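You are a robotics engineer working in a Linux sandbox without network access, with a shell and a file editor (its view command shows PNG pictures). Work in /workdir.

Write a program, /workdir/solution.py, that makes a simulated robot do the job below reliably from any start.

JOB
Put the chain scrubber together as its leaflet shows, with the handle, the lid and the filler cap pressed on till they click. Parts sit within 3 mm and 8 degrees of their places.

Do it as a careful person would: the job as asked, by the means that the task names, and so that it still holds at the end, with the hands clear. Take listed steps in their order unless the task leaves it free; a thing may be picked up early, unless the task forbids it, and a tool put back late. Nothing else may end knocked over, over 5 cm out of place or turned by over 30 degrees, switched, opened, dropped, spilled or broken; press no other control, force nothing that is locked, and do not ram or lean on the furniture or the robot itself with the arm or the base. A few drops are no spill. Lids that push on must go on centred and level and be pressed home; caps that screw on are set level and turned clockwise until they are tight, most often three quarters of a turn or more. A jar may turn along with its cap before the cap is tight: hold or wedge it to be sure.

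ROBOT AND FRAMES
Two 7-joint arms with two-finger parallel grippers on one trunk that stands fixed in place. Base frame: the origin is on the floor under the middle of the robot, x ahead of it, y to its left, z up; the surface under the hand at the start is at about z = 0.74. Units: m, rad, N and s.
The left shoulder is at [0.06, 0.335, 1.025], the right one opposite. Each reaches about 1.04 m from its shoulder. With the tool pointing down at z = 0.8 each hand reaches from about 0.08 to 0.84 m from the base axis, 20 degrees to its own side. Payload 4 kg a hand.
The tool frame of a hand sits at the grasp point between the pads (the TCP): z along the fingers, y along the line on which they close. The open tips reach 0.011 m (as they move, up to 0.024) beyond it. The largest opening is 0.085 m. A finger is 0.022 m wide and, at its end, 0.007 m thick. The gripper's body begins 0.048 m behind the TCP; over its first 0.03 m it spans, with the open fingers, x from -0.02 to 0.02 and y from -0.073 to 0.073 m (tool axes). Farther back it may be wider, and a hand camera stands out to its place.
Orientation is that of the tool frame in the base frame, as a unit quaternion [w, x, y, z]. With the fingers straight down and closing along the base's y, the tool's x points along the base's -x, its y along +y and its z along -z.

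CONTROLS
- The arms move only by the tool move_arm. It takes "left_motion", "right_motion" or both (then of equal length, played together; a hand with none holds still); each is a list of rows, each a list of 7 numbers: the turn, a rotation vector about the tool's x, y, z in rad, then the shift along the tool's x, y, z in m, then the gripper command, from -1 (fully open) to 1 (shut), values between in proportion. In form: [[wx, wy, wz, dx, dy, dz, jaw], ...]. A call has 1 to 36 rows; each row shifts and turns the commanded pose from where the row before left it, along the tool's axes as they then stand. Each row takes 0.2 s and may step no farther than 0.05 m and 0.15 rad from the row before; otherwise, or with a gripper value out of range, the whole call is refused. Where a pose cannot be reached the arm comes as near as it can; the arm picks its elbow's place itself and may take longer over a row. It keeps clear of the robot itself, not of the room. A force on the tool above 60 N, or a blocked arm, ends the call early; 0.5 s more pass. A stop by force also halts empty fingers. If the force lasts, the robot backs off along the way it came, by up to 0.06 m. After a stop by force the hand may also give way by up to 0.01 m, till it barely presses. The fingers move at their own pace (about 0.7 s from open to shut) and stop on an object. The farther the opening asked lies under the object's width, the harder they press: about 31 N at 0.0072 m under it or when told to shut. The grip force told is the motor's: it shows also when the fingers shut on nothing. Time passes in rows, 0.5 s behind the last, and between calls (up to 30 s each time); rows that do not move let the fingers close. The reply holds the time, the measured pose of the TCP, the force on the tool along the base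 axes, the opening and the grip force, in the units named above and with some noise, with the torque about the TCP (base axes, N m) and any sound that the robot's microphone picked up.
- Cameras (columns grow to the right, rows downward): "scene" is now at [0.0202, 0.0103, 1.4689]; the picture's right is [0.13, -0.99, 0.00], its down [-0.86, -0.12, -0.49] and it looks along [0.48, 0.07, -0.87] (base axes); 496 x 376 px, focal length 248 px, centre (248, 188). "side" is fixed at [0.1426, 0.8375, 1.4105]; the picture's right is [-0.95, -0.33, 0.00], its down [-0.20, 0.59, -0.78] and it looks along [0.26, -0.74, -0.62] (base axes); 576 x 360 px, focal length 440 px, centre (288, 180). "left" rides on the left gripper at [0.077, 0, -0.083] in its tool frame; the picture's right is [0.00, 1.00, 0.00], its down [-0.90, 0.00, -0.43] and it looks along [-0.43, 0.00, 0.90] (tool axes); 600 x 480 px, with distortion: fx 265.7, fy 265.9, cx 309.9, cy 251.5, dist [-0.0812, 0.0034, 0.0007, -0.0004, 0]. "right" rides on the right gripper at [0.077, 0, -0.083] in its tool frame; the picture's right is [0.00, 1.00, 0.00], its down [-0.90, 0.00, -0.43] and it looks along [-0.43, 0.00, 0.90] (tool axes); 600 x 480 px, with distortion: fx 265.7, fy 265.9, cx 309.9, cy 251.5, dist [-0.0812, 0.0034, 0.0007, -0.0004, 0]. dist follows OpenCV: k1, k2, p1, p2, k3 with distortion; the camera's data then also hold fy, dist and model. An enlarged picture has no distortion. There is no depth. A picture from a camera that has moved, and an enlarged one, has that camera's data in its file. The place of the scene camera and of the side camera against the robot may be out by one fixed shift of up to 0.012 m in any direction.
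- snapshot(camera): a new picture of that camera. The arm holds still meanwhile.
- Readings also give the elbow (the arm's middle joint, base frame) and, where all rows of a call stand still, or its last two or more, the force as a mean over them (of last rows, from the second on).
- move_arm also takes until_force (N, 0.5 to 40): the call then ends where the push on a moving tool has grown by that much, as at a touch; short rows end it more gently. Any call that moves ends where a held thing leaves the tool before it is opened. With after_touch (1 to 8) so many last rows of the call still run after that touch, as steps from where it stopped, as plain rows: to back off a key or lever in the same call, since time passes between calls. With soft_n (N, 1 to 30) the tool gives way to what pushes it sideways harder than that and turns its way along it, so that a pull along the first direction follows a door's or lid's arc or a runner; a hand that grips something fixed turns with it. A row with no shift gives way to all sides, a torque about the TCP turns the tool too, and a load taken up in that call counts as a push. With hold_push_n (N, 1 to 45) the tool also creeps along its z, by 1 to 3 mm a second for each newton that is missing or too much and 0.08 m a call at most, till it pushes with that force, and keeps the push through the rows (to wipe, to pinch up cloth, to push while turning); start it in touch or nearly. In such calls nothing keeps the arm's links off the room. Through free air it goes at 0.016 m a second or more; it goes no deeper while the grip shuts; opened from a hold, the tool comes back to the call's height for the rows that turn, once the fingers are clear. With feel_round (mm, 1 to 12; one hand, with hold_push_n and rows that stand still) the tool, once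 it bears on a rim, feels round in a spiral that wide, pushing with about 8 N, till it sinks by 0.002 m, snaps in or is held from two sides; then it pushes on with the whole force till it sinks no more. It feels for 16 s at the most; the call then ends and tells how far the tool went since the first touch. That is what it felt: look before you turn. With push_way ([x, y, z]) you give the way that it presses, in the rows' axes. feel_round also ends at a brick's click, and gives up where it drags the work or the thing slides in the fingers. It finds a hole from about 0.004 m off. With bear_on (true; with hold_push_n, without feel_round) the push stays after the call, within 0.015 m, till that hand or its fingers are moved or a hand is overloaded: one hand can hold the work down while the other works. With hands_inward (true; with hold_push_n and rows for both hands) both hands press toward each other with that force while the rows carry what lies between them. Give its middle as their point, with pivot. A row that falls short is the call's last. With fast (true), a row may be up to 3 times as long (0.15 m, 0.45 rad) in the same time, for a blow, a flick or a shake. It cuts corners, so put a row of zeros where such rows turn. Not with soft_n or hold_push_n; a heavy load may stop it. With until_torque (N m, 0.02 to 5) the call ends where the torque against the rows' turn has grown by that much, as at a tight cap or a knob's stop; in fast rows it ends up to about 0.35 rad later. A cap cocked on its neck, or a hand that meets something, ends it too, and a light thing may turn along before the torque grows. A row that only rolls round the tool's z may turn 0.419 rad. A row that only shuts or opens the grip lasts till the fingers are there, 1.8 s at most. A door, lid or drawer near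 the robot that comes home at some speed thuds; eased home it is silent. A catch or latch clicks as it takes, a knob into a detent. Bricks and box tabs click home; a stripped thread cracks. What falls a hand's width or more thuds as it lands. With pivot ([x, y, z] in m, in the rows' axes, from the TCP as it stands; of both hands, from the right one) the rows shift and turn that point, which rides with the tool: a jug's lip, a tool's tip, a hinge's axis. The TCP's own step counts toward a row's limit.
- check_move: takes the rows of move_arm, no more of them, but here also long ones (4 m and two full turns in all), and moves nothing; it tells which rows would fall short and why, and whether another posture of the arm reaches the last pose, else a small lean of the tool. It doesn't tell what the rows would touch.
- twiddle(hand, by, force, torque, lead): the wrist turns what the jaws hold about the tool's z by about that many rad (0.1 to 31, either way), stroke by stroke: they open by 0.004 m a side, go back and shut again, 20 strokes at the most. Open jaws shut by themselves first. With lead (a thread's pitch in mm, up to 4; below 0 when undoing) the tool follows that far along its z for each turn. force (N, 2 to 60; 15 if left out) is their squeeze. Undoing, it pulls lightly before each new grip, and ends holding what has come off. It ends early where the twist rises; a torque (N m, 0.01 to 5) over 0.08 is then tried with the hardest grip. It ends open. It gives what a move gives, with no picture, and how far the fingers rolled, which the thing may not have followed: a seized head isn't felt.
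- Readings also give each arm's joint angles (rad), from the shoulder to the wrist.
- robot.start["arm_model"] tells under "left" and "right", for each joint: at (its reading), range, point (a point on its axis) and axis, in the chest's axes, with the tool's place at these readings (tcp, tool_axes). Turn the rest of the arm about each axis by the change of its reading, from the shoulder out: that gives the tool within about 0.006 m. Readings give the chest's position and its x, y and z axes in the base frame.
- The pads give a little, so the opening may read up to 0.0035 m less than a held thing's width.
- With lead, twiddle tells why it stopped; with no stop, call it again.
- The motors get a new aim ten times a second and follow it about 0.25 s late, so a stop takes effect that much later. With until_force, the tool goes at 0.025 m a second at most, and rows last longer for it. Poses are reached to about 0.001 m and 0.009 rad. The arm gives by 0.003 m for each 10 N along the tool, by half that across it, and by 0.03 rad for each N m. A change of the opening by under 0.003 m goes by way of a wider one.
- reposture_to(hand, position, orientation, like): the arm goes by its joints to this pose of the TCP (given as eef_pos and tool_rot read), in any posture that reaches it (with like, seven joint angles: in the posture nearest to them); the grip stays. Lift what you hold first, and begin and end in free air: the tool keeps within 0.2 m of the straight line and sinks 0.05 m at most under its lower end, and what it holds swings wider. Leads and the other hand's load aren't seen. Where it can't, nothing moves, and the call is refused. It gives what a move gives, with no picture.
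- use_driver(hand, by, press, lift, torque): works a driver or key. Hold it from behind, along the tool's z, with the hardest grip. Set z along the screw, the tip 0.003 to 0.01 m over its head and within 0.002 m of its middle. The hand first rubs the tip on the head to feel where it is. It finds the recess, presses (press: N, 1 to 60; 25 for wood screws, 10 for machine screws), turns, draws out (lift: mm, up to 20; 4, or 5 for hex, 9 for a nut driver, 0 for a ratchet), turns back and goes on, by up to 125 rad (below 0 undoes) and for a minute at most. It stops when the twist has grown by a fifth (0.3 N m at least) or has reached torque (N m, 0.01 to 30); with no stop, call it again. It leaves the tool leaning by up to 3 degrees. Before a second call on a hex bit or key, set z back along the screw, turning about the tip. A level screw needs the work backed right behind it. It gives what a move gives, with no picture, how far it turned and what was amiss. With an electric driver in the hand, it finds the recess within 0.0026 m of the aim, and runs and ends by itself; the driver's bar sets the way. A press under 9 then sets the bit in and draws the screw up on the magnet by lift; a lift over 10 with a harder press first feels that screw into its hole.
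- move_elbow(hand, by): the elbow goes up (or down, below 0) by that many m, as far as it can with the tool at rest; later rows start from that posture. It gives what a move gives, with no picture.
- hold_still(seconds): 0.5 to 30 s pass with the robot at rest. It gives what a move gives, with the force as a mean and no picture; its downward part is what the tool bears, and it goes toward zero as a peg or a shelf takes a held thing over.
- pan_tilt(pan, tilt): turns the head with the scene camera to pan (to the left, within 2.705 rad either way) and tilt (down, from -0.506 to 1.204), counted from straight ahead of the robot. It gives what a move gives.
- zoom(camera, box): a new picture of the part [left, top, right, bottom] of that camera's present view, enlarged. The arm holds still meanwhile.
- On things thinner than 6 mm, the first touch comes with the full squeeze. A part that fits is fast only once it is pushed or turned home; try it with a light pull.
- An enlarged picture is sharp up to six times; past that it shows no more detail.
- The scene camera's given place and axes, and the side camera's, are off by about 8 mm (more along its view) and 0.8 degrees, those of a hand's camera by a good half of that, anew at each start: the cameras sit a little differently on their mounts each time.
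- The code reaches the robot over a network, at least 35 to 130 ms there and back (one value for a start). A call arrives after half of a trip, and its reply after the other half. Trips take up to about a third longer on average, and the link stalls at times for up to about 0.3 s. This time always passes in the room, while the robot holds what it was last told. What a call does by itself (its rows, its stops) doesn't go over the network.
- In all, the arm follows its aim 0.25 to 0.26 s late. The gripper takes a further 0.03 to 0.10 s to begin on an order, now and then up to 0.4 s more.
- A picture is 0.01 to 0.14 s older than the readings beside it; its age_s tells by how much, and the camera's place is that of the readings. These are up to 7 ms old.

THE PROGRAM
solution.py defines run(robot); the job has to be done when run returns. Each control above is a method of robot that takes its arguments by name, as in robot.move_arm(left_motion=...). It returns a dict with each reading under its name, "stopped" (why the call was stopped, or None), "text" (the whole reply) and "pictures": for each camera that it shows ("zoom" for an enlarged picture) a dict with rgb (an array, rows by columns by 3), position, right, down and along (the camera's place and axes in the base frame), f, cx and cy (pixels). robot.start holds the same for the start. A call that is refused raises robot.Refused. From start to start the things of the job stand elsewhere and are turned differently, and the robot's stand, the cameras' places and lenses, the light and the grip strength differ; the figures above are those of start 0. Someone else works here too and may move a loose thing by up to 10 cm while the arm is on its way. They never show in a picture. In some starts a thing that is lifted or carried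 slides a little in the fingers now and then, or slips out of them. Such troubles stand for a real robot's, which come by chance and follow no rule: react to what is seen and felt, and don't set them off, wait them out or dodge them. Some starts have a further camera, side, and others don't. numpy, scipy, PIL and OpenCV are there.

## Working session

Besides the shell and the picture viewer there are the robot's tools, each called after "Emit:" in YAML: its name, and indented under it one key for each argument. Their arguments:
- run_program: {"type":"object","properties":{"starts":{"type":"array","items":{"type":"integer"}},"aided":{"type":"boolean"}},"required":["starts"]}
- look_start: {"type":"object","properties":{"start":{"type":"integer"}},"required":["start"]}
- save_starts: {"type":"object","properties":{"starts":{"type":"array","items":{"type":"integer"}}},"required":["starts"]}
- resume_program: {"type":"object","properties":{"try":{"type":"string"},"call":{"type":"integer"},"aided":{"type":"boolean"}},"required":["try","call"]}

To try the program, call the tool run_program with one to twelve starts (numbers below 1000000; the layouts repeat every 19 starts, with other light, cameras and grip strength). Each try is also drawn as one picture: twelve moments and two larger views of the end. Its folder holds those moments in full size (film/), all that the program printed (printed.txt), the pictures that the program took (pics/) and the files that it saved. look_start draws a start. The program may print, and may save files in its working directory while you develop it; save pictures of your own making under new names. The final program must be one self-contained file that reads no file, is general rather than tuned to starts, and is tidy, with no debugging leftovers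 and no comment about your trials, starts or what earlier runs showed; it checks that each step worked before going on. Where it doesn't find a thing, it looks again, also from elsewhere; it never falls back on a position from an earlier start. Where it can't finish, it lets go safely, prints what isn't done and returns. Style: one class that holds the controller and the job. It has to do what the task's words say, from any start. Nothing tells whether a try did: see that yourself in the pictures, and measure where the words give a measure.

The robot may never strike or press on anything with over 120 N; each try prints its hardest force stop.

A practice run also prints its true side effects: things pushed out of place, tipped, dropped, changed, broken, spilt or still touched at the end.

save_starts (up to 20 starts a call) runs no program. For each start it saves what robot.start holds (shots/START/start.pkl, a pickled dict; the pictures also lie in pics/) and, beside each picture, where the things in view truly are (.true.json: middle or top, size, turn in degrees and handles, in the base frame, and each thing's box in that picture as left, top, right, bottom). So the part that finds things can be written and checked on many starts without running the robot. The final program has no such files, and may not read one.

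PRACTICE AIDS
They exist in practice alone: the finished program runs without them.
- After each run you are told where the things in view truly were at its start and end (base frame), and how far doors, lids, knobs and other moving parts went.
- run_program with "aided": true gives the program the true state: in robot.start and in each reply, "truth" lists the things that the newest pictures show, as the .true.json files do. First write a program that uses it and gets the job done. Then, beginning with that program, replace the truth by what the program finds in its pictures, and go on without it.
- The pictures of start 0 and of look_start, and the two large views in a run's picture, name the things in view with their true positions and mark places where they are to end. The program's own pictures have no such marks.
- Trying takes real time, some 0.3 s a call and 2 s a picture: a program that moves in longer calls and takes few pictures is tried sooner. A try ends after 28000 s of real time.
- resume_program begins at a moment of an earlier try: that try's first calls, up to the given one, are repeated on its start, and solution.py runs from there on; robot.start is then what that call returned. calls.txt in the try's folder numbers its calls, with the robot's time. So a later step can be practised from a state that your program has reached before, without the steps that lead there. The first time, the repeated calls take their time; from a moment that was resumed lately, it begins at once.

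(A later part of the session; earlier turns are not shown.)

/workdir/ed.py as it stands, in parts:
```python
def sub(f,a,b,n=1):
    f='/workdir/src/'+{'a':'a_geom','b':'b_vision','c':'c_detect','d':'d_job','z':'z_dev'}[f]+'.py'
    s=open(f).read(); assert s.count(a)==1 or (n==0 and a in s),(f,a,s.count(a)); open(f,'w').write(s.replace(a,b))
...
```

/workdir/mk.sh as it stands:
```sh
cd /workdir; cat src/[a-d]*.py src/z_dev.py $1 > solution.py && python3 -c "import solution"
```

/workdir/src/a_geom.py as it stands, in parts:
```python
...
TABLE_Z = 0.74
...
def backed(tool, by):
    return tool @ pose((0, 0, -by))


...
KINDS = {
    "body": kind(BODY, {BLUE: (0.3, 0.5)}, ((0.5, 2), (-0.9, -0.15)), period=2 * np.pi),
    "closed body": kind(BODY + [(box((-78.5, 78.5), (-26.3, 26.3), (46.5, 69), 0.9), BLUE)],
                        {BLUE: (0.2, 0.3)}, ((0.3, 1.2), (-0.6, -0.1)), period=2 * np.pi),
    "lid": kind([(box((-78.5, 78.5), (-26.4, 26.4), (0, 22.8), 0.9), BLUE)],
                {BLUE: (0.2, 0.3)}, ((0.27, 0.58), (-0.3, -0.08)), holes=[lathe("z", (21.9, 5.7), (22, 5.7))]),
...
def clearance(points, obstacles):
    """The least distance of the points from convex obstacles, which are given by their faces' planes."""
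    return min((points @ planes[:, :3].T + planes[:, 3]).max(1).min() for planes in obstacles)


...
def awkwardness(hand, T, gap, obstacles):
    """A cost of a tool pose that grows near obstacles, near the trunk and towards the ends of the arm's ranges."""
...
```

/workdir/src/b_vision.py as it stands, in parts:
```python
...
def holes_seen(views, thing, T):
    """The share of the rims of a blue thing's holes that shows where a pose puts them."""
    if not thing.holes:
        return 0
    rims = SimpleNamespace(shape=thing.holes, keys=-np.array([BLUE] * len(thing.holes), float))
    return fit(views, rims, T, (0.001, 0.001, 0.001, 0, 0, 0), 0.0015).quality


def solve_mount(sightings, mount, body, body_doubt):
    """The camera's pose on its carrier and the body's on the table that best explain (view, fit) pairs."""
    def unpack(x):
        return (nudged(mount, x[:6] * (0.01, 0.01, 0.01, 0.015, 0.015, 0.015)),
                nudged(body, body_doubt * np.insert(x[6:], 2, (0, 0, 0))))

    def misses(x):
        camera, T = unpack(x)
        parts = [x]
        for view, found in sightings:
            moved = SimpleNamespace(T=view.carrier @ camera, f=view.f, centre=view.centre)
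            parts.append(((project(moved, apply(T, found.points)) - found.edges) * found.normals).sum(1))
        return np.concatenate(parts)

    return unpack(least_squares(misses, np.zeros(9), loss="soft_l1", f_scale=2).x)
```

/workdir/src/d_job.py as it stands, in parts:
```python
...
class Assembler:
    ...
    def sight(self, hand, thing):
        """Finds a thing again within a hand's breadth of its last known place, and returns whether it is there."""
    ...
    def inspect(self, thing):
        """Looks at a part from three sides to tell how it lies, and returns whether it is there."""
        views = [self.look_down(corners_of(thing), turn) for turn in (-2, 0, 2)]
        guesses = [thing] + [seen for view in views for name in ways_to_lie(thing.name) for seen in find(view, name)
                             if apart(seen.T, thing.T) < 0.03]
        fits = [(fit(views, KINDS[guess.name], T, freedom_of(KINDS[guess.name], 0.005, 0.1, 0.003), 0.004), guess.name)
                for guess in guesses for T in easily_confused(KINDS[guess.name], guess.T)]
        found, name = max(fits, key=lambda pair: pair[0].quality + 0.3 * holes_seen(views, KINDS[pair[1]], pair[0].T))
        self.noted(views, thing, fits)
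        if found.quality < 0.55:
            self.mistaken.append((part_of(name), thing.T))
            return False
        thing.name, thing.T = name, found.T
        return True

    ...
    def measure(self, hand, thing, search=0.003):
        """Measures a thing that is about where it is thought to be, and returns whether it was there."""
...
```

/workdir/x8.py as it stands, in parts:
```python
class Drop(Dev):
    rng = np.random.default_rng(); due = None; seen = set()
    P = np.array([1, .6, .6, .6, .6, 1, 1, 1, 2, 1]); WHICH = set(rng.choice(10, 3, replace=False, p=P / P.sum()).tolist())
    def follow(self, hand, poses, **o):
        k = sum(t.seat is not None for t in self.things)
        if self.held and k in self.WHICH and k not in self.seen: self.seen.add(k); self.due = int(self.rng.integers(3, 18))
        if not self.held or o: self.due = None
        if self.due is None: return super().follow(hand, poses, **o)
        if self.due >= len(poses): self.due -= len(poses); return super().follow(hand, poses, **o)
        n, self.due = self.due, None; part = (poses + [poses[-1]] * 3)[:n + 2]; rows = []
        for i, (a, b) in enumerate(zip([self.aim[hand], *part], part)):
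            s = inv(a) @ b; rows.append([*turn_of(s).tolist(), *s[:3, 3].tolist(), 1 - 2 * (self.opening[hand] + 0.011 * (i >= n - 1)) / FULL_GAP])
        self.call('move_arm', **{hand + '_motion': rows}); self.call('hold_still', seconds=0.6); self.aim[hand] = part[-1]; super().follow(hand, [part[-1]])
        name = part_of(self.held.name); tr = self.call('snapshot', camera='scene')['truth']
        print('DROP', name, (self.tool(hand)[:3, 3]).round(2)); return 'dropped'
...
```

```bash
cd /workdir && sed -n 346,700p src/d_job.py; cat src/z_dev.py; cat sv.py ed.py
```

```text
            yaw = bearing(hand, self.body.T) + np.pi + way * turn
            self.hover(hand, tool_down((*self.body.T[:2, 3], TABLE_Z + height), yaw) @ pose((0, aside, 0)))
            if not sightings:
                self.sight(hand, self.body)
            view = self.look(hand, corners_of(self.body), 0.012)
            found, flipped = (fit([view], model, self.body.T @ at(yaw=flip), (0.005, 0.005, 0.005, 0.01, 0.01, 0.02),
                                  0.006 if len(sightings) > 1 else 0.014) for flip in (0, np.pi))
            self.note("calib", view, self.body, [found, flipped])
            if found.quality < 0.55:
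                raise RuntimeError("the body was lost from sight")
            agreement += found.quality - flipped.quality
            sightings.append((view, found))
            self.mount[hand], self.body.T = solve_mount(sightings, self.given_mount[hand], self.body.T, 0.1)
        if agreement < 0:
            self.body.T = self.body.T @ at(yaw=np.pi)

    def prepare(self):
        """Finds the body, calibrates all cameras on it and takes stock of the parts."""
        self.call("pan_tilt", pan=0.25, tilt=1.05)
        for hand in sorted(set(HANDS) - self.parked):
            x, _, z = self.aim[hand][:3, 3]
            self.go(hand, shifted(self.aim[hand], (min(0.4 - x, -0.01), 0, max(TABLE_Z + 0.29 - z, 0))))
        views = itertools.chain([self.overview()], self.sweep())
        self.body = next((seen for view in views for seen in self.sightings(view, "body") if seen.score > 0.35), None)
        if not self.body:
            raise LookupError("the body is nowhere to be seen")
        self.things = [self.body]
        for hand in HANDS:
            self.calibrate(hand)
        view = self.overview()
        for seen in self.sightings(view, "body")[:1]:
            found = fit([view], KINDS["body"], nearest_alike(seen.T, self.body.T, np.pi), [0.02] * 5 + [0.05], 0.005)
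            self.mount["scene"] = solve_mount([(view, found)], np.eye(4), self.body.T, 0)[0]
            view.T = view.wide.T = view.carrier @ self.mount["scene"]
        self.find_boards(view)
        self.take_stock(view)
        self.first_view = view
        places = [thing.T[:2, 3] for thing in self.things if thing.name in HANDLING]
        self.open_spots = [np.r_[(one + other) / 2, TABLE_Z] for one, other in itertools.combinations(places, 2)]

    # ------------------------------------------------------------ the job

    def ways_in(self, step):
        """The ways to hold a part that suit its seat."""
        how, obstacles = step.how, self.obstacles(but=self.things)
        beside_wall = abs(step.seat[1, 3]) > 0.023
        for roll, lean in itertools.product(like_turns(min(KINDS[step.name].period, np.pi)), (0, -0.23, 0.23)):
            grasp = leaning(how.tool @ at(yaw=roll), how.width, lean)
            if not (lean and beside_wall and grasp[1, 2] * step.seat[1, 3] > 0):
                yield SimpleNamespace(grasp=grasp, width=how.width, outcome=step.name, cost=8 * bool(lean),
                                      frame=np.eye(4), goals=[self.body.T @ step.seat], obstacles=obstacles)

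    def ways_aside(self, thing):
        """The ways to move a part to one of the roomiest spots on the table."""
        obstacles = self.obstacles(but=[thing])
        spots = sorted(self.open_spots, key=lambda spot: -clearance(spot[None], obstacles))[:4]
        for way in regrips(thing.name):
            rest = -np.vstack(KINDS[way.outcome].solid)[:, 2].min()
            way.goals = [raised(pose(spot, (0, 0, yaw)), rest) for spot in spots for yaw in like_turns(0)]
            way.obstacles = obstacles
            yield way

    def plan(self, thing, ways):
        """Chooses a hand, a way to hold the part, its goal, and of the part's like poses the one that suits them."""
        obstacles, options = self.obstacles(but=[thing]), []
        for hand, way in itertools.product(HANDS, ways):
            gap, puts = way.width + self.FINGER_ROOM, [goal @ inv(way.frame) @ way.grasp for goal in way.goals]
            put_cost, best = min((awkwardness(hand, put, gap, way.obstacles), k) for k, put in enumerate(puts))
            for turn in like_turns(KINDS[thing.name].period):
                T = thing.T @ at(yaw=turn)
                tool = T @ way.grasp
                spin = abs(posture(hand, puts[best]).twist - posture(hand, tool).twist)
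                failures = sum(hand == side and abs(tool - other).max() < 0.05 for side, other in self.failed_grasps)
                cost = (way.cost + put_cost + awkwardness(hand, tool, gap, obstacles)
                        + 0.3 * spin + 0.7 * (hand in self.parked) + 60 * failures)
                options.append(SimpleNamespace(cost=cost, hand=hand, way=way, T=T, goal=way.goals[best]))
        return min(options, key=lambda option: option.cost)

    def approach(self, thing, ways):
        """Brings a hand close to a part, following the part if it has been moved, and returns the plan."""
        righted = KINDS[thing.name].righted
        for _ in range(4):
            plan = self.plan(thing, ways)
            hand, grasp, thing.T = plan.hand, plan.way.grasp, plan.T
            self.make_room_for(hand)
            self.opening[hand] = FULL_GAP
            self.failed_grasps.append((hand, thing.T @ grasp))
            self.hover(hand, backed(thing.T @ grasp, 0.09))
            if self.measure(hand, thing, 0.005):
                self.opening[hand] = plan.way.width + 2 * self.FINGER_ROOM
                self.go(hand, backed(thing.T @ grasp, 0.032))
                if self.measure(hand, thing):
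                    return plan
            elif not (self.sight(hand, thing) and self.inspect(thing) and KINDS[thing.name].righted == righted):
                break
            self.failed_grasps.pop()
        raise RuntimeError(f"the {thing.name} could not be measured")

    def take_hold(self, hand, target, width):
        """Brings the fingers down round something of the given width and shuts them on it."""
        self.opening[hand] = width + self.FINGER_ROOM
        self.go(hand, backed(target, 0.026))
        if self.creep(hand, backed(target, 0.004), 5, 0.004) or self.creep(hand, target, 5):
            raise RuntimeError("the fingers met something on their way down")
        self.grip(hand, width + 0.003)
        self.grip(hand, width - 0.008)
        self.trace(hand, "gripped", target)
        if abs(self.gap(hand) - width) > 0.003:
            raise RuntimeError("the fingers have not shut on the part")

    def fetch(self, thing, ways):
        """Picks a part up in one of the ways, and keeps the plan; a grasp counts as failed until it has worked."""
        thing.plan = self.approach(thing, list(ways))
        hand, way = thing.plan.hand, thing.plan.way
        self.take_hold(hand, thing.T @ way.grasp, way.width)
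        self.failed_grasps.pop()
        miss = inv(self.tool(hand)) @ thing.T @ way.grasp
        thing.in_hand = shifted(inv(way.grasp) @ way.frame, miss[:3, 3] * (1, 0, 1))
        self.held, thing.name, thing.origin = thing, way.outcome, thing.T @ way.frame
        self.go(hand, raised(self.aim[hand], 0.06), stride=0.015)
        self.measure_held(hand)

    def release(self, hand):
        self.grip(hand, min(self.gap(hand) + 0.006, FULL_GAP))
        self.held = None
        self.follow(hand, line(self.aim[hand], backed(self.aim[hand], 0.03), stride=0.01))

    def set_down(self, hand, T):
        """Lowers the held part at a pose until it rests, and lets go of it."""
        target = T @ inv(self.held.in_hand)
        self.held.T = T
        self.travel(hand, raised(target, 0.03))
        if not self.creep(hand, raised(target, 0.003), 3, 0.003):
            self.creep(hand, raised(target, -0.003), 2.5, 0.001)
        self.release(hand)

    def rearrange(self, thing):
        """Moves a part into the open, and turns it a quarter turn towards upright if it has toppled."""
        self.fetch(thing, self.ways_aside(thing))
        self.set_down(thing.plan.hand, thing.plan.goal)
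        if not self.inspect(thing):
            raise RuntimeError(f"the {thing.name} has not stayed where it was set down")

    def easiest(self, hands, poses):
        """Of some hands and some tool poses in the body's frame, the pair that is easiest to get to."""
        obstacles = self.obstacles(but=self.things)

        def cost(option):
            hand, T = option[0], self.body.T @ option[1]
            spin = abs(posture(hand, T).twist - posture(hand, self.aim[hand]).twist)
            effort = spin + 10 * apart(T, self.aim[hand]) + 10 * (hand in self.parked)
            return awkwardness(hand, T, FULL_GAP, obstacles) + effort

        return min(itertools.product(hands, poses), key=cost)

    def measure_body(self, hand, vantage):
        """Measures the body from a tool pose that is given in the body's frame, following it if it was moved."""
        self.make_room_for(hand)
        self.name_body()
        if not self.held:
            self.opening[hand] = FULL_GAP
        for _ in range(3):
            self.hover(hand, self.body.T @ vantage)
            if self.measure(hand, self.body):
                return
            self.hover(hand, raised(self.aim[hand], 0.1))
            if not self.sight(hand, self.body):
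                self.follow_body()
        raise RuntimeError("the body could not be measured")

    def roomier_place(self, step):
        """A place to slide the body to if the step's part, which juts out, has no room here; otherwise None."""
        assembly = [thing for thing in self.things if thing is self.body or thing.seat is not None]
        beside = self.obstacles(but=assembly)
        beyond = self.obstacles(but=assembly + [thing for thing in self.things if part_of(thing.name) == step.name])
        here, shell = self.body.T, surface_points(KINDS["body"].solid)
        part = apply(step.seat, surface_points(KINDS[step.name].solid))
        if clearance(apply(here, part), beyond) > 0.01:
            return None
        known_table = np.vstack([*self.open_spots, apply(here, shell)])
        low, high = known_table.min(0) - 0.01, known_table.max(0) + 0.01

        def merit(T):
            way = [apply(other, shell) for other in (here, *line(here, T, stride=0.02))]
            rooms = [clearance(points, beside) for points in way]
            possible = min(rooms) >= min(rooms[0], 0.012) and (way[-1] > low).all() and (way[-1] < high).all()
            room = min(clearance(apply(T, part), beyond), 0.025) + 0.2 * min(rooms[-1], 0.04)
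            return possible, room - 0.001 * len(way)

        shifts = itertools.product(np.arange(-0.08, 0.09, 0.02), np.arange(-0.08, 0.09, 0.02), [0])
        return max((shifted(here @ at(yaw=yaw), by) for by in shifts for yaw in (0, -0.4, 0.4, -0.8, 0.8)), key=merit)

    def clear_site(self, step):
        """Slides the body along the table until the step's part has room."""
        grips = [at(x, 0, 56, roll) @ FINGERS_DOWN for x in (-40, 40) for roll in like_turns(np.pi)]
        for _ in range(3):
            place = self.roomier_place(step)
            if place is None:
                return
            hand, grip = self.easiest(HANDS, grips)
            self.measure_body(hand, raised(grip, 0.095))
            self.take_hold(hand, self.body.T @ grip, 0.046)
            self.follow(hand, line(self.aim[hand], raised(place @ grip, 0.001), stride=0.008))
            self.release(hand)
            self.set_pose(self.body, place)
            self.measure_body(hand, raised(grip, 0.095))

    def pick_up(self, step):
        """Finds the step's part, rights it or moves it into the open if need be, picks it up and returns it."""
        thing = next((thing for thing in self.things if thing.name == step.name and thing.seat is None), None)
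        # The handle's ends can be told apart only from the side.
        if not thing or step.name in self.disturbed or (step.name == "handle" and not self.inspect(thing)):
            thing = self.seek(step.name)
        for moves in range(5):
            if not KINDS[thing.name].righted and (moves or self.plan(thing, self.ways_in(step)).cost < IMPOSSIBLE):
                self.fetch(thing, self.ways_in(step))
                return thing
            self.rearrange(thing)
        raise RuntimeError(f"the {step.name} does not stay upright")

    def take_out(self, thing, step):
        """Puts a part that has lodged above its seat back on the table, with the grasp that brought it."""
        hand, way = thing.plan.hand, thing.plan.way
        grip = raised(step.seat @ way.grasp, max(thing.excess, step.how.drop))
        thing.in_hand, thing.excess = inv(way.grasp), 0
        self.measure_body(hand, raised(grip, 0.07))
        self.take_hold(hand, self.body.T @ grip, way.width + 0.002)
        self.go(hand, raised(self.aim[hand], 0.04), stride=0.008)
        self.held, thing.seat = thing, None
        self.set_down(hand, thing.origin)

    def lead_in(self, thing, step):
        """Lowers the held part into its guides, feeling for them and measuring anew whenever it catches."""
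        hand, how = thing.plan.hand, step.how
        over_seat = raised(step.seat @ inv(thing.in_hand), max(0.09 - step.seat[2, 3], 0.035))
        # The lid would hide the body, so that is measured from the side.
        vantages = [raised(over_seat, 0.025) @ pose((0, aside, 0)) for aside in (-0.09, 0.09)]
        vantage = over_seat if thing.name != "lid" else self.easiest([hand], vantages)[1]
        for _ in range(3):
            self.measure_body(hand, vantage)
            if not self.measure_held(hand):
                raise RuntimeError(f"the {thing.name} has turned in the fingers")
            target = self.body.T @ step.seat @ inv(thing.in_hand)
            slide = (target - self.body.T @ step.seat @ thing.plan.way.grasp)[2, 3]
            lowest, sidle = (how.drop or -0.003) - slide, how.sidle * self.body.T[:3, 0]
            mouth, end = shifted(raised(target, how.entry), sidle), shifted(raised(target, lowest), -sidle)
            self.go(hand, raised(mouth, 0.02))
            touched = any(self.creep(hand, T) for T in (raised(mouth, 0.01), raised(mouth, 0.003), end))
            self.trace(hand, f"lowered {touched}", target)
            caught = max(lowest + 0.0015, 0.004)
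            if touched and self.holds(hand) and caught < self.height_over(hand, target) < how.entry + 0.008:
                self.feel_in(hand)
                self.trace(hand, "felt", target)
            if not (touched and self.holds(hand) and self.height_over(hand, target) > caught):
                if self.height_over(hand, end) < -0.002:
                    self.go(hand, raised(self.aim[hand], -self.height_over(hand, end)), stride=0.004)
                return
            self.go(hand, raised(mouth, 0.02), stride=0.008)
        raise RuntimeError(f"the {thing.name} does not go in")

    def put_in(self, thing, step):
        """Puts the held part in its seat and lets go of it."""
        hand = thing.plan.hand
        self.clicked = False
        try:
            self.lead_in(thing, step)
        except RuntimeError:
            # A part that slips out right over its seat may have fallen into it.
            if self.holds(hand) or apart(self.tool(hand) @ thing.in_hand, self.body.T @ step.seat) > 0.006:
                raise
        if self.holds(hand) and not step.how.drop and not self.clicked:
            self.creep(hand, raised(self.aim[hand], -0.015), 20)
        thing.seat, thing.T, thing.excess = step.seat, self.body.T @ step.seat, 0
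        self.release(hand)

    def press_home(self, thing, step):
        """Presses on a part with shut fingers until it stands at its height and, if it has a catch, has clicked."""
        hand, press = self.easiest(HANDS, [step.press @ at(yaw=roll) for roll in like_turns(np.pi)])
        for force, along in ((25, 0), (38, 0), (30, 55), (30, -55), (38, 0)) if step.how.click else ((8, 0), (8, 0)):
            self.measure_body(hand, raised(press, self.TRAVEL_Z - TABLE_Z - press[2, 3]))
            target = self.body.T @ at(along if step.name == "lid" else 0) @ press
            self.grip(hand, 0)
            self.go(hand, raised(target, step.how.entry + 0.018))
            touched = self.creep(hand, raised(target, 0.004), 3, 0.004) or self.creep(hand, raised(target, -0.006), 3)
            if touched and (thing.excess > self.SEATED_WITHIN or (step.how.click and not self.clicked)):
                self.creep(hand, raised(self.aim[hand], -0.025), force)
            self.trace(hand, f"pressed {step.name} {self.clicked}", target)
            thing.excess = self.height_over(hand, target)
            self.go(hand, raised(self.aim[hand], 0.03), stride=0.015)
            if not touched:
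                self.things = [other for other in self.things if other is not thing]
                raise RuntimeError(f"the {step.name} is not in its seat")
            if abs(thing.excess) < self.SEATED_WITHIN and (self.clicked or not step.how.click):
                return
        raise RuntimeError(f"the {step.name} does not go home")

    def install(self, step):
        """Does a step of the leaflet, or what an earlier attempt has left of it."""
        thing = next((thing for thing in self.things if thing.seat is step.seat), None)
        if thing and thing.excess > self.SEATED_WITHIN:
            self.take_out(thing, step)
        if not thing or thing.seat is None:
            if step.name == "handle":
                self.clear_site(step)
            thing = self.pick_up(step)
            self.put_in(thing, step)
        self.press_home(thing, step)

    def let_go(self):
        """Sets a part that is still held back where it was taken from, and takes the hands away."""
        for hand in sorted(set(HANDS) - self.parked):
            self.last_place = self.tool(hand)
            if self.holds(hand):
                self.park(hand)
                self.set_down(hand, self.held.origin)
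            else:
                self.release(hand)
            self.park(hand)

    def persist(self, action, part):
        """Tries an action several times, letting go after each failure, and returns whether it worked."""
        for attempt in range(5):
            try:
                if attempt:
                    self.let_go()
                action()
                return True
            except (RuntimeError, self.robot.Refused) as trouble:
                print(f"Trouble: {trouble}.")
                self.disturbed.add(part)
            except LookupError as loss:
                print(f"Giving up: {loss}.")
                break
        return False

    def run(self):
        jobs = [("body", self.prepare)] + [(step.name, functools.partial(self.install, step)) for step in STEPS]
        undone = [part for part, _ in itertools.dropwhile(lambda job: self.persist(job[1], job[0]), jobs)]
        self.persist(self.let_go, None)
        print(f"Not done: {', '.join(undone)}." if undone else "The chain scrubber is assembled.")


def run(robot):
    Assembler(robot).run()


import pickle, traceback, builtins, os, threading, sys
def watchdog(seconds):
    main = threading.get_ident()
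    def bark():
        open('trace.txt', 'a').write('WATCHDOG\n' + ''.join(traceback.format_stack(sys._current_frames()[main])[-6:])); os._exit(3)
    t = threading.Timer(seconds, bark); t.daemon = True; t.start()
from PIL import Image
np.set_printoptions(suppress=True, linewidth=200)
NAMES = {'scrubber body': 'body', 'scrubber lid': 'lid', 'scrap tray': 'tray', 'brush stand': 'stand', 'wiper pad': 'pad', 'brush wheel': 'wheel', 'guide roller': 'roller', 'scrubber handle': 'handle', 'swarf magnet': 'magnet', 'filler cap': 'cap', 'side brush': 'brush'}
def mid_of(n):
    P = np.vstack(KINDS[n].solid); mid = (P.min(0) + P.max(0)) / 2
    if n == 'stand': mid[2] = 0.0145
    return mid
LINES = []; MAXL = 8
def print(*a):
    if str(a[0]).startswith('Giving') and 'nowhere' not in a[0]: builtins.print(traceback.format_exc()[-700:])
    LINES.append(f"{Dev.count} " + ' '.join(map(str, a))); open('trace.txt', 'a').write(LINES[-1] + '\n')

class Dev(Assembler):
    count = 0; log = []; truth = []; known = {}
    def call(self, control, **a):
        before = self.readings.get(a.get('hand', '') + '_joint angles')
        r = super().call(control, **a); Dev.count += 1
        if r.get('truth') and r.get('pictures'): self.truth = r['truth']
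        if r.get('pictures'): self.lastpic = list(r['pictures'].values())[0]
        if control == 'reposture_to': print('REPOSTURE', a['hand'], before)
        if 'feel_round' in a: print('FEEL', r['text'].split('time_s')[0][:300].replace('\n', ' '), r['text'][-200:].replace('\n', ' ') if Dev.count < 70 else '')
        self.text = r['text']
        if r.get('heard'): print('HEARD', r['heard'])
        if r['stopped'] and 'as much as was asked' not in r['stopped']: print('STOP', r['stopped'])
        for h in HANDS:
            if norm(r.get(h + '_ft_force', 0)) > 12: print('FORCE', h, r[h + '_ft_force'])
        return r
    def versus(self, name, T):
        name = name.replace('closed ', ''); ts = [t for t in self.truth if NAMES.get(t['name']) == part_of(name)]; c = apply(T, mid_of(name))
        if not ts: return ''
        t = min(ts, key=lambda t: norm(c - t['centre'])); per = np.degrees(KINDS[name].period)
        return f"| {((c - t['centre']) / MM).round(1)} {(np.degrees(heading(T)) - t['yaw'] + per / 2) % per - per / 2 if per else 0:.1f} tilt {t['tilt']}"
    def note(self, what, view, thing, fits, say=True):
        o = [f"q{getattr(f, 'quality', getattr(f, 'score', 0)):.2f} d{((f.T[:3, 3] - thing.T[:3, 3]) / MM).round(1)}" + (f" {f.tint.round(2)}" if hasattr(f, 'tint') else '') for f in fits[:3]]
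        if say: print(what, thing.name, *o, self.versus(thing.name, fits[0].T if fits else thing.T))
        name = f"{view.count:03d}_{what}_{thing.name.split()[0]}"
        Image.fromarray(view.raw).save(name + '.png')
        self.log.append(dict(name=name, kind=thing.name, view={k: v for k, v in vars(view).items() if k not in ('rgb', 'raw')}, T=fits[0].T if fits else thing.T, guess=thing.T, hidden=view.covers, truth=self.truth, body=self.body.T, in_hand=getattr(thing, 'in_hand', None)))
    def move(self, hand, *poses):
        q = self.joints(hand)
        try: super().move(hand, *poses)
        except RuntimeError:
            p = posture(hand, poses[-1])
            print('SHORT', q.round(1), '->', self.joints(hand).round(1), poses[-1][:3, 3].round(2), poses[-1][:3, 2].round(1), f'{p.reach:.2f} {p.bend:.2f} {p.twist:.2f}', self.text.split('time_s')[0][:260].replace('\n', ' ')); raise
    def look(self, *a):
        v = super().look(*a); v.raw, v.count = self.lastpic['rgb'], self.count; return v
    def noted(self, views, thing, fits):
        fits = sorted(fits, key=lambda p: -p[0].quality - 0.3 * holes_seen(views, KINDS[p[1]], p[0].T)); f, n = fits[0]
        other = [(round(float(g.quality), 2), m) for g, m in fits if m != n or (KINDS[n].period > 4 and abs(heading(inv(g.T) @ f.T)) > 1)][:1]
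        for v in views: self.note('inspect', v, SimpleNamespace(name=n, T=thing.T), [f], v is views[0])
        print('  next', other)
    def plan(self, thing, ways):
        p = super().plan(thing, ways)
        line = f"plan {thing.name} {p.cost:.1f} {p.hand} {p.way.grasp[2, 0]:.2f} {thing.T[:2, 3].round(3)} -> {p.way.outcome}"
        if not LINES or line not in LINES[-1]: print(line)
        return p
    def take_hold(self, hand, target, width):
        try: super().take_hold(hand, target, width)
        except RuntimeError: self.trace(hand, 'no hold', target); raise
    def roomier_place(self, step):
        p = super().roomier_place(step)
        if p is not None: print('rearr body', ((p - self.body.T)[:2, 3] / MM).round(), round(heading(inv(self.body.T) @ p), 2))
        return p
    def rearrange(self, thing):
        print('rearrange', thing.name); super().rearrange(thing)
    def take_stock(self, view):
        super().take_stock(view); name = f"{self.count:03d}_stock"
        if self.truth: self.call('snapshot', camera='scene')
        print('stock', *[f"{t.name} {t.score:.2f} {self.versus(t.name, t.T)};" for t in self.things if t.seat is None])
        Image.fromarray(view.rgb.astype(np.uint8)).save(name + '.png')
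        self.log.append(dict(name=name, kind='stock', view={k: v for k, v in vars(view).items() if k not in ('rgb', 'wide')}, truth=self.truth, body=self.body.T))
    def trace(self, hand, what, ref):
        d = self.tool(hand)[:3, 3] - ref[:3, 3]
        print(f"  {what[:50]} d {(d / MM).round(1)} F {self.readings[hand + '_ft_force']} gap {self.gap(hand)} q3,6,7 {[self.readings[hand + '_joint angles'][k] for k in (2, 5, 6)]} ({posture(hand, self.tool(hand)).twist:.2f}) t {self.readings['time_s']}")

def verdict(d):
    return 'steps ' + str(sum(t.seat is not None for t in d.things))

def run(robot):
    watchdog(2400); d = Dev(robot)
    try: d.run()
    except Exception: builtins.print(traceback.format_exc()[-900:])
    if d.truth: builtins.print(verdict(d))
    pickle.dump(d.log, open('log.pkl', 'wb'))
    builtins.print('\n'.join([l[:130] for l in LINES if any(w in l for w in ('Trouble', 'Giving', 'ot done', 'rearr'))][:MAXL]))
# sv.py ncols scale run:name ... : draws guess (red) and fit (green)
exec(open('/workdir/dev.py').read())
ims=[]; cache={}
for a in sys.argv[3:]:
    r,ns=a.split(':'); L=cache.setdefault(r,loadrun('/workdir/runs/'+r.replace('s','_start')))
    for n in ns.split(','):
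        l=[l for k,l in L.items() if k.startswith(n.zfill(3))][0]; v=getview(l); im=bright(v,0.7)
        if l.kind!='stock':
            draw(v,KINDS[l.kind].shape,l.guess,l.hidden,im,(255,0,0)); draw(v,KINDS[l.kind].shape,l.T,l.hidden,im)
        cv2.putText(im,r+' '+l.name,(5,20),0,0.6,(255,0,255),2); ims.append(im)
tile(ims,int(sys.argv[1]),'/workdir/v/a.png',float(sys.argv[2]))
def sub(f,a,b,n=1):
    f='/workdir/src/'+{'a':'a_geom','b':'b_vision','c':'c_detect','d':'d_job','z':'z_dev'}[f]+'.py'
    s=open(f).read(); assert s.count(a)==1 or (n==0 and a in s),(f,a,s.count(a)); open(f,'w').write(s.replace(a,b))
def between(f,a,b,new):
    f='/workdir/src/'+{'a':'a_geom','b':'b_vision','c':'c_detect','d':'d_job','z':'z_dev'}[f]+'.py'
    s=open(f).read(); assert s.count(a)==1,(a,s.count(a)); i=s.index(a); j=s.index(b,i+1) if b else len(s); open(f,'w').write(s[:i]+new+s[j:])
```

```bash
cd /workdir && python3 sv.py 2 0.9 030s3:355,357,388,390
```

```text
(no output)
```

View /workdir/v/a.png

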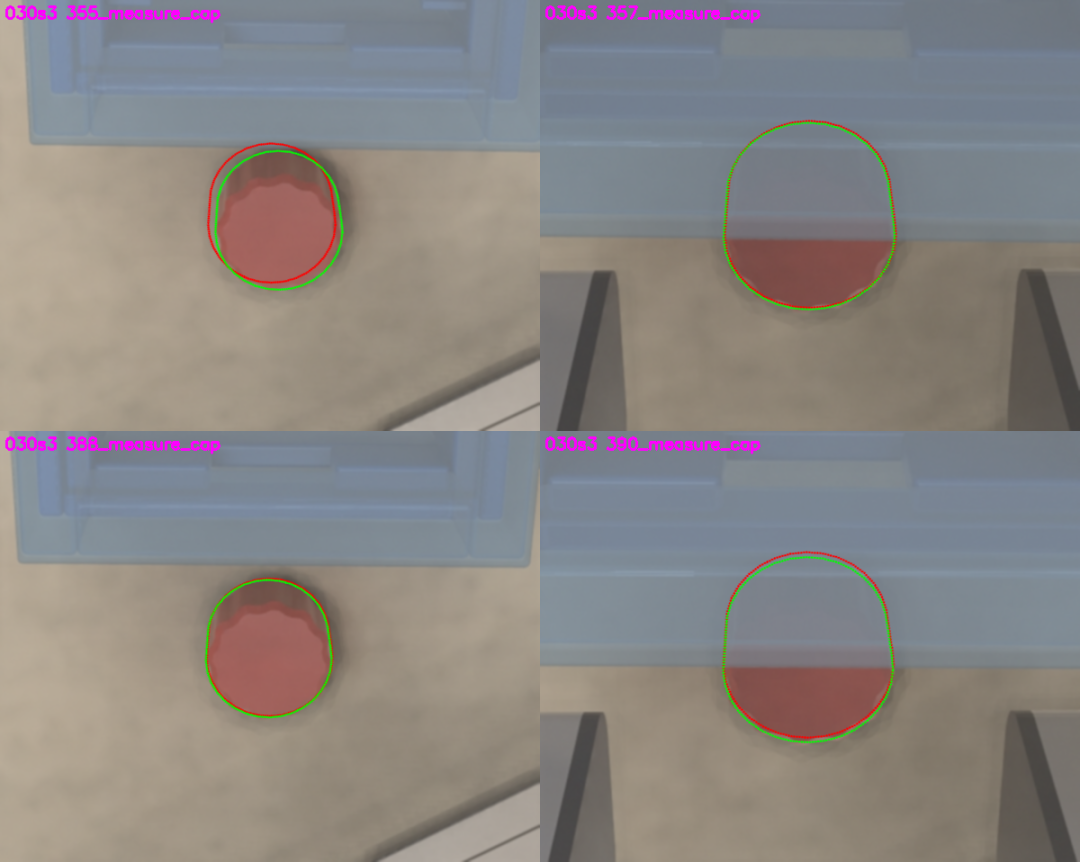

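```bash
cd /workdir && grep -h "next" runs/030_start3/trace.txt; python3 sv.py 3 0.7 030s3:382,384,386; cat dev.py; cat t17.py; cat t9.py
```

```text
95   next [(0.47, 'pad on its side')]
298   next [(0.74, 'handle')]
386   next [(0.75, 'cap')]
420   next [(0.74, 'cap')]
454   next [(0.74, 'cap')]
488   next [(0.73, 'cap')]
import glob, pickle, json, sys
from PIL import Image
for _f in sorted(glob.glob('/workdir/src/[a-c]*.py')): exec(compile(open(_f).read(),_f,'exec'))
np.set_printoptions(suppress=True,linewidth=200)
def loadlog(run):
    L={}
    for l in pickle.load(open(run+'/log.pkl','rb')):
        l['cam']['rgb']=np.array(Image.open(f"{run}/{l['name']}.png").convert('RGB')); L[l['name']]=l
    return L
def draw(view,shape,T,hidden=(),im=None,col=(0,255,0)):
    if im is None: im=np.clip(view.rgb,0,255).astype(np.uint8).copy()
    P,N,_=outline(SimpleNamespace(**{**vars(view),"covers":hidden}),shape,T)
    for u in project(view,apply(T,P)): cv2.circle(im,(int(round(u[0]*8)),int(round(u[1]*8))),5,col,-1,cv2.LINE_AA,3)
    return im
def tile(ims,n,out,sc=1):
    ims=[cv2.resize(i,None,fx=sc,fy=sc,interpolation=cv2.INTER_AREA) for i in ims]
    h=max(i.shape[0] for i in ims);w=max(i.shape[1] for i in ims); W=np.zeros((h*((len(ims)+n-1)//n),w*n,3),np.uint8)
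    for k,i in enumerate(ims): W[k//n*h:k//n*h+i.shape[0],k%n*w:k%n*w+i.shape[1]]=i
    Image.fromarray(W).save(out)

NAMES={'scrubber body':'body','scrubber lid':'lid','scrap tray':'tray','brush stand':'stand','wiper pad':'pad','brush wheel':'wheel','guide roller':'roller','scrubber handle':'handle','swarf magnet':'magnet','filler cap':'cap','side brush':'brush','leaflet':'leaflet'}
def report(name,S,truth):
    ts=[t for t in truth if NAMES.get(t['name'])==name]; o=[]
    for s in S:
        if not ts: o.append(f'?{s.score:.2f}'); continue
        t=min(ts,key=lambda t:norm(s.T[:2,3]-t['centre'][:2])); d=(s.T[:2,3]-t['centre'][:2])*1e3; per=np.degrees(KINDS[name].period)
        dy=(np.degrees(heading(s.T))-t['yaw']+per/2)%per-per/2 if per else 0
        o.append(f"{'FALSE' if norm(d)>30 else ''}[{s.score:.2f} {d[0]:.0f},{d[1]:.0f},{dy:.0f}d]")
    return name+' '+' '.join(o)+(' MISSING' if len(S)<len(ts) else '')

def loadrun(run):
    L={}
    for l in pickle.load(open(run+'/log.pkl','rb')):
        l=SimpleNamespace(**l); l.run=run; L[l.name]=l
    return L
def getview(l):
    v=SimpleNamespace(**l.view); v.rgb=cv2.GaussianBlur(np.asarray(Image.open(f"{l.run}/{l.name}.png").convert('RGB'),np.float32),(0,0),1.0); return v
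def bright(v,g=0.6): return (255*(np.clip(v.rgb,0,255)/255)**g).astype(np.uint8)

def fulltruth(start):
    out=[]
    for f in sorted(glob.glob(f'/workdir/shots/{start%19}/pics/*.true.json')):
        for t in json.load(open(f))['things']:
            if not any(u['name']==t['name'] and norm(np.subtract(u['centre'],t['centre']))<0.005 for u in out): out.append(t)
    return out
def surveys():
    for run in sorted(glob.glob('/workdir/runs/008_*'))+sorted(glob.glob('/workdir/runs/012_*')):
        s=int(run.split('start')[1])
        if '008' in run: V={k:make_view(l['cam'],camera_pose(l['cam'])) for k,l in loadlog(run).items()}
        else: V={k:getview(l) for k,l in loadrun(run).items()}
        yield s,V['wide'],mosaic([V[f't{i}'] for i in range(6)]),fulltruth(s)
def true_pose(t):
    n = NAMES[t['name']]; P = np.vstack(KINDS[n].solid); mid = (P.min(0) + P.max(0)) / 2
    if n == 'stand': mid[2] = 0.0145
    return pose(t['centre'], (0, 0, np.radians(t['yaw']))) @ pose(-mid)
AREA=np.array(list(itertools.product(np.arange(0.3,0.5,0.01),np.arange(-0.25,0.45,0.01),[TABLE_Z])))
def distance(T, other): return norm(T[:3, 3] - other[:3, 3])
exec(open('/workdir/dev.py').read())
hole=SimpleNamespace(shape=[lathe("z",(21,6),(22.8,6))],keys=np.zeros((1,3)))
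hole2=SimpleNamespace(shape=[lathe("z",(21.9,5.7),(22,5.7))],keys=np.array([(1.,0,-1)]))
hole3=SimpleNamespace(shape=hole2.shape,keys=np.zeros((1,3)))
bars=SimpleNamespace(shape=[box((-70,70),(23.6,26.4),(0,6)),box((-70,70),(-26.4,-23.6),(0,6))],keys=np.array([DARK,DARK]))
flip=at(0,0,22.8)@pose(turn=(0,np.pi,0)); ims=[]
for d in sorted(glob.glob('/workdir/runs/02[3-9]_start*')):
    try: L=loadrun(d)
    except Exception: continue
    ls=[l for k,l in L.items() if 'inspect_lid' in k]
    for i in range(0,len(ls),3):
        vs=[getview(l) for l in ls[i:i+3]]; T=ls[i].T
        print(d[-12:],ls[i].name,*[[round(float(fit(vs,m,X,(0.001,)*3+(0,)*3,0.0015).quality),2) for X in (T,T@flip)] for m in (hole,hole2,hole3,bars)])
        for v in vs:
            c=project(v,apply(T,(0,0,0.011))).astype(int); ims.append(np.pad(bright(v,0.8),((130,130),(130,130),(0,0)))[c[1]:c[1]+260,c[0]:c[0]+260].copy())
tile(ims[:3]+ims[-3:],3,'/workdir/v/a.png',1.4)
exec(open('/workdir/t6.py').read())
def cen(n,T): return apply(T,middle_of(np.vstack(KINDS[n].solid)))
L=list(logs('fallen','019')); ims=[]
for k in sys.argv[1:]:
    for l,m in zip(L[::2],L[1::2]):
        t=truth_of(l)
        if l.kind!=k or not t: continue
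        vs=[getview(l),getview(m)]; vs[1].table=vs[0].table
        S=[s for v in vs for n in KINDS if part_of(n)==k for s in find(v,n) if norm(cen(n,s.T)-t['centre'])<0.03]
        F=sorted([(f.quality,s.name,f.T) for s in S for T in easily_confused(KINDS[s.name],s.T) for f in [fit(vs,KINDS[s.name],T,freedom_of(KINDS[s.name],0.005,0.1),0.004)]],key=lambda a:-a[0])
        if not F: print(l.id,'NONE',end=' | '); continue
        q,n,T=F[0]; other=[f for f in F if f[1]!=n]
        print(l.id[3:],t['tilt'],n.split()[-1],round(q,2),((cen(n,T)-t['centre'])/MM).round().astype(int),round(np.degrees(np.arcsin(T[2,1]))) or '',round(other[0][0],2) if other else '',end=' | ')
        v=vs[0]; im=bright(v,0.8); draw(v,KINDS[n].solid,T,(),im)
        u=np.clip(project(v,np.array(t['centre'])).astype(int),100,(500,380)); ims.append(im[u[1]-100:u[1]+100,u[0]-100:u[0]+100])
    print()
tile(ims,8,'v/a.png')
```

View /workdir/v/a.png

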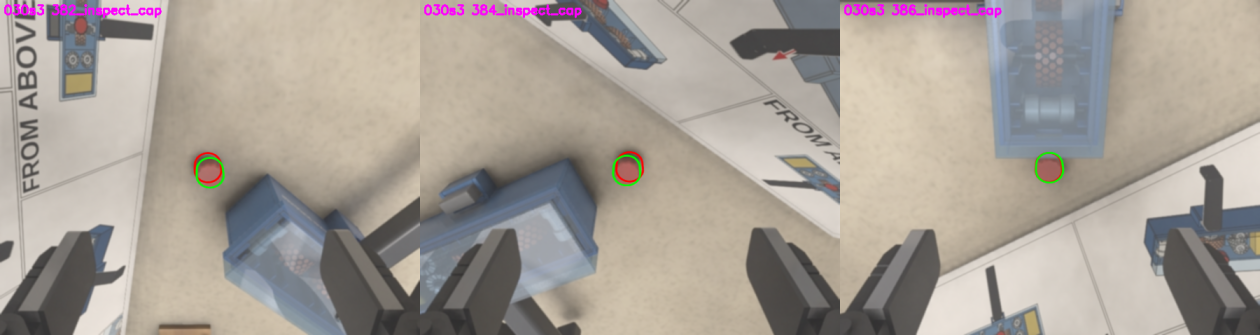

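```bash
cd /workdir && cp -r src src_030 && cat > /tmp/e.py <<'EOF'
exec(open('/workdir/ed.py').read())
sub('b','''def solve_mount(''','''def likelihood(views, thing, found):
    """How well a fit explains the pictures: by its outline, its holes, and its resting on the table."""
    afloat = abs(found.T[2, 3] - TABLE_Z - thing.height) * (not thing.perched)
    return found.quality + 0.3 * holes_seen(views, thing, found.T) - 30 * max(afloat - 0.0015, 0)


def solve_mount(''')
sub('d','''key=lambda pair: pair[0].quality + 0.3 * holes_seen(views, KINDS[pair[1]], pair[0].T))''','''key=lambda pair: likelihood(views, KINDS[pair[1]], pair[0]))''')
sub('z','''key=lambda p: -p[0].quality - 0.3 * holes_seen(views, KINDS[p[1]], p[0].T))''','''key=lambda p: -likelihood(views, KINDS[p[1]], p[0]))''')
sub('d','''                cost = (way.cost + put_cost + awkwardness(hand, tool, gap, obstacles)
                        + 0.3 * spin + 0.7 * (hand in self.parked) + 60 * failures)
''','''                sight_line = np.linspace(T[:3, 3], (backed(tool, 0.032) @ self.mount[hand])[:3, 3], 12)[2:]
                cost = (way.cost + put_cost + awkwardness(hand, tool, gap, obstacles) + 0.3 * spin + 60 * failures
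                        + 0.7 * (hand in self.parked) + 15 * (clearance(sight_line, obstacles) < 0.008))
''')
sub('d','''                if self.measure(hand, thing):
                    return plan
            elif not (self.sight(hand, thing) and self.inspect(thing) and KINDS[thing.name].righted == righted):
                break
            self.failed_grasps.pop()
''','''                if self.measure(hand, thing):
                    return plan
            elif self.sight(hand, thing) and self.inspect(thing) and KINDS[thing.name].righted == righted:
                self.failed_grasps.pop()
            else:
                break
''')
s=open('/workdir/x8.py').read()
s=s.replace("if self.held and k in self.WHICH","if self.held and self.held.seat is None and k in self.WHICH").replace("P = np.array([1, .6, .6, .6, .6, 1, 1, 1, 2, 1])","P = np.array([0.01, .6, .6, .6, .6, 1, 1, 1.2, 2.5, 1])")
open('/workdir/x8.py','w').write(s)
EOF
python3 /tmp/e.py && sh mk.sh x8.py
```

```text
(no output)
```

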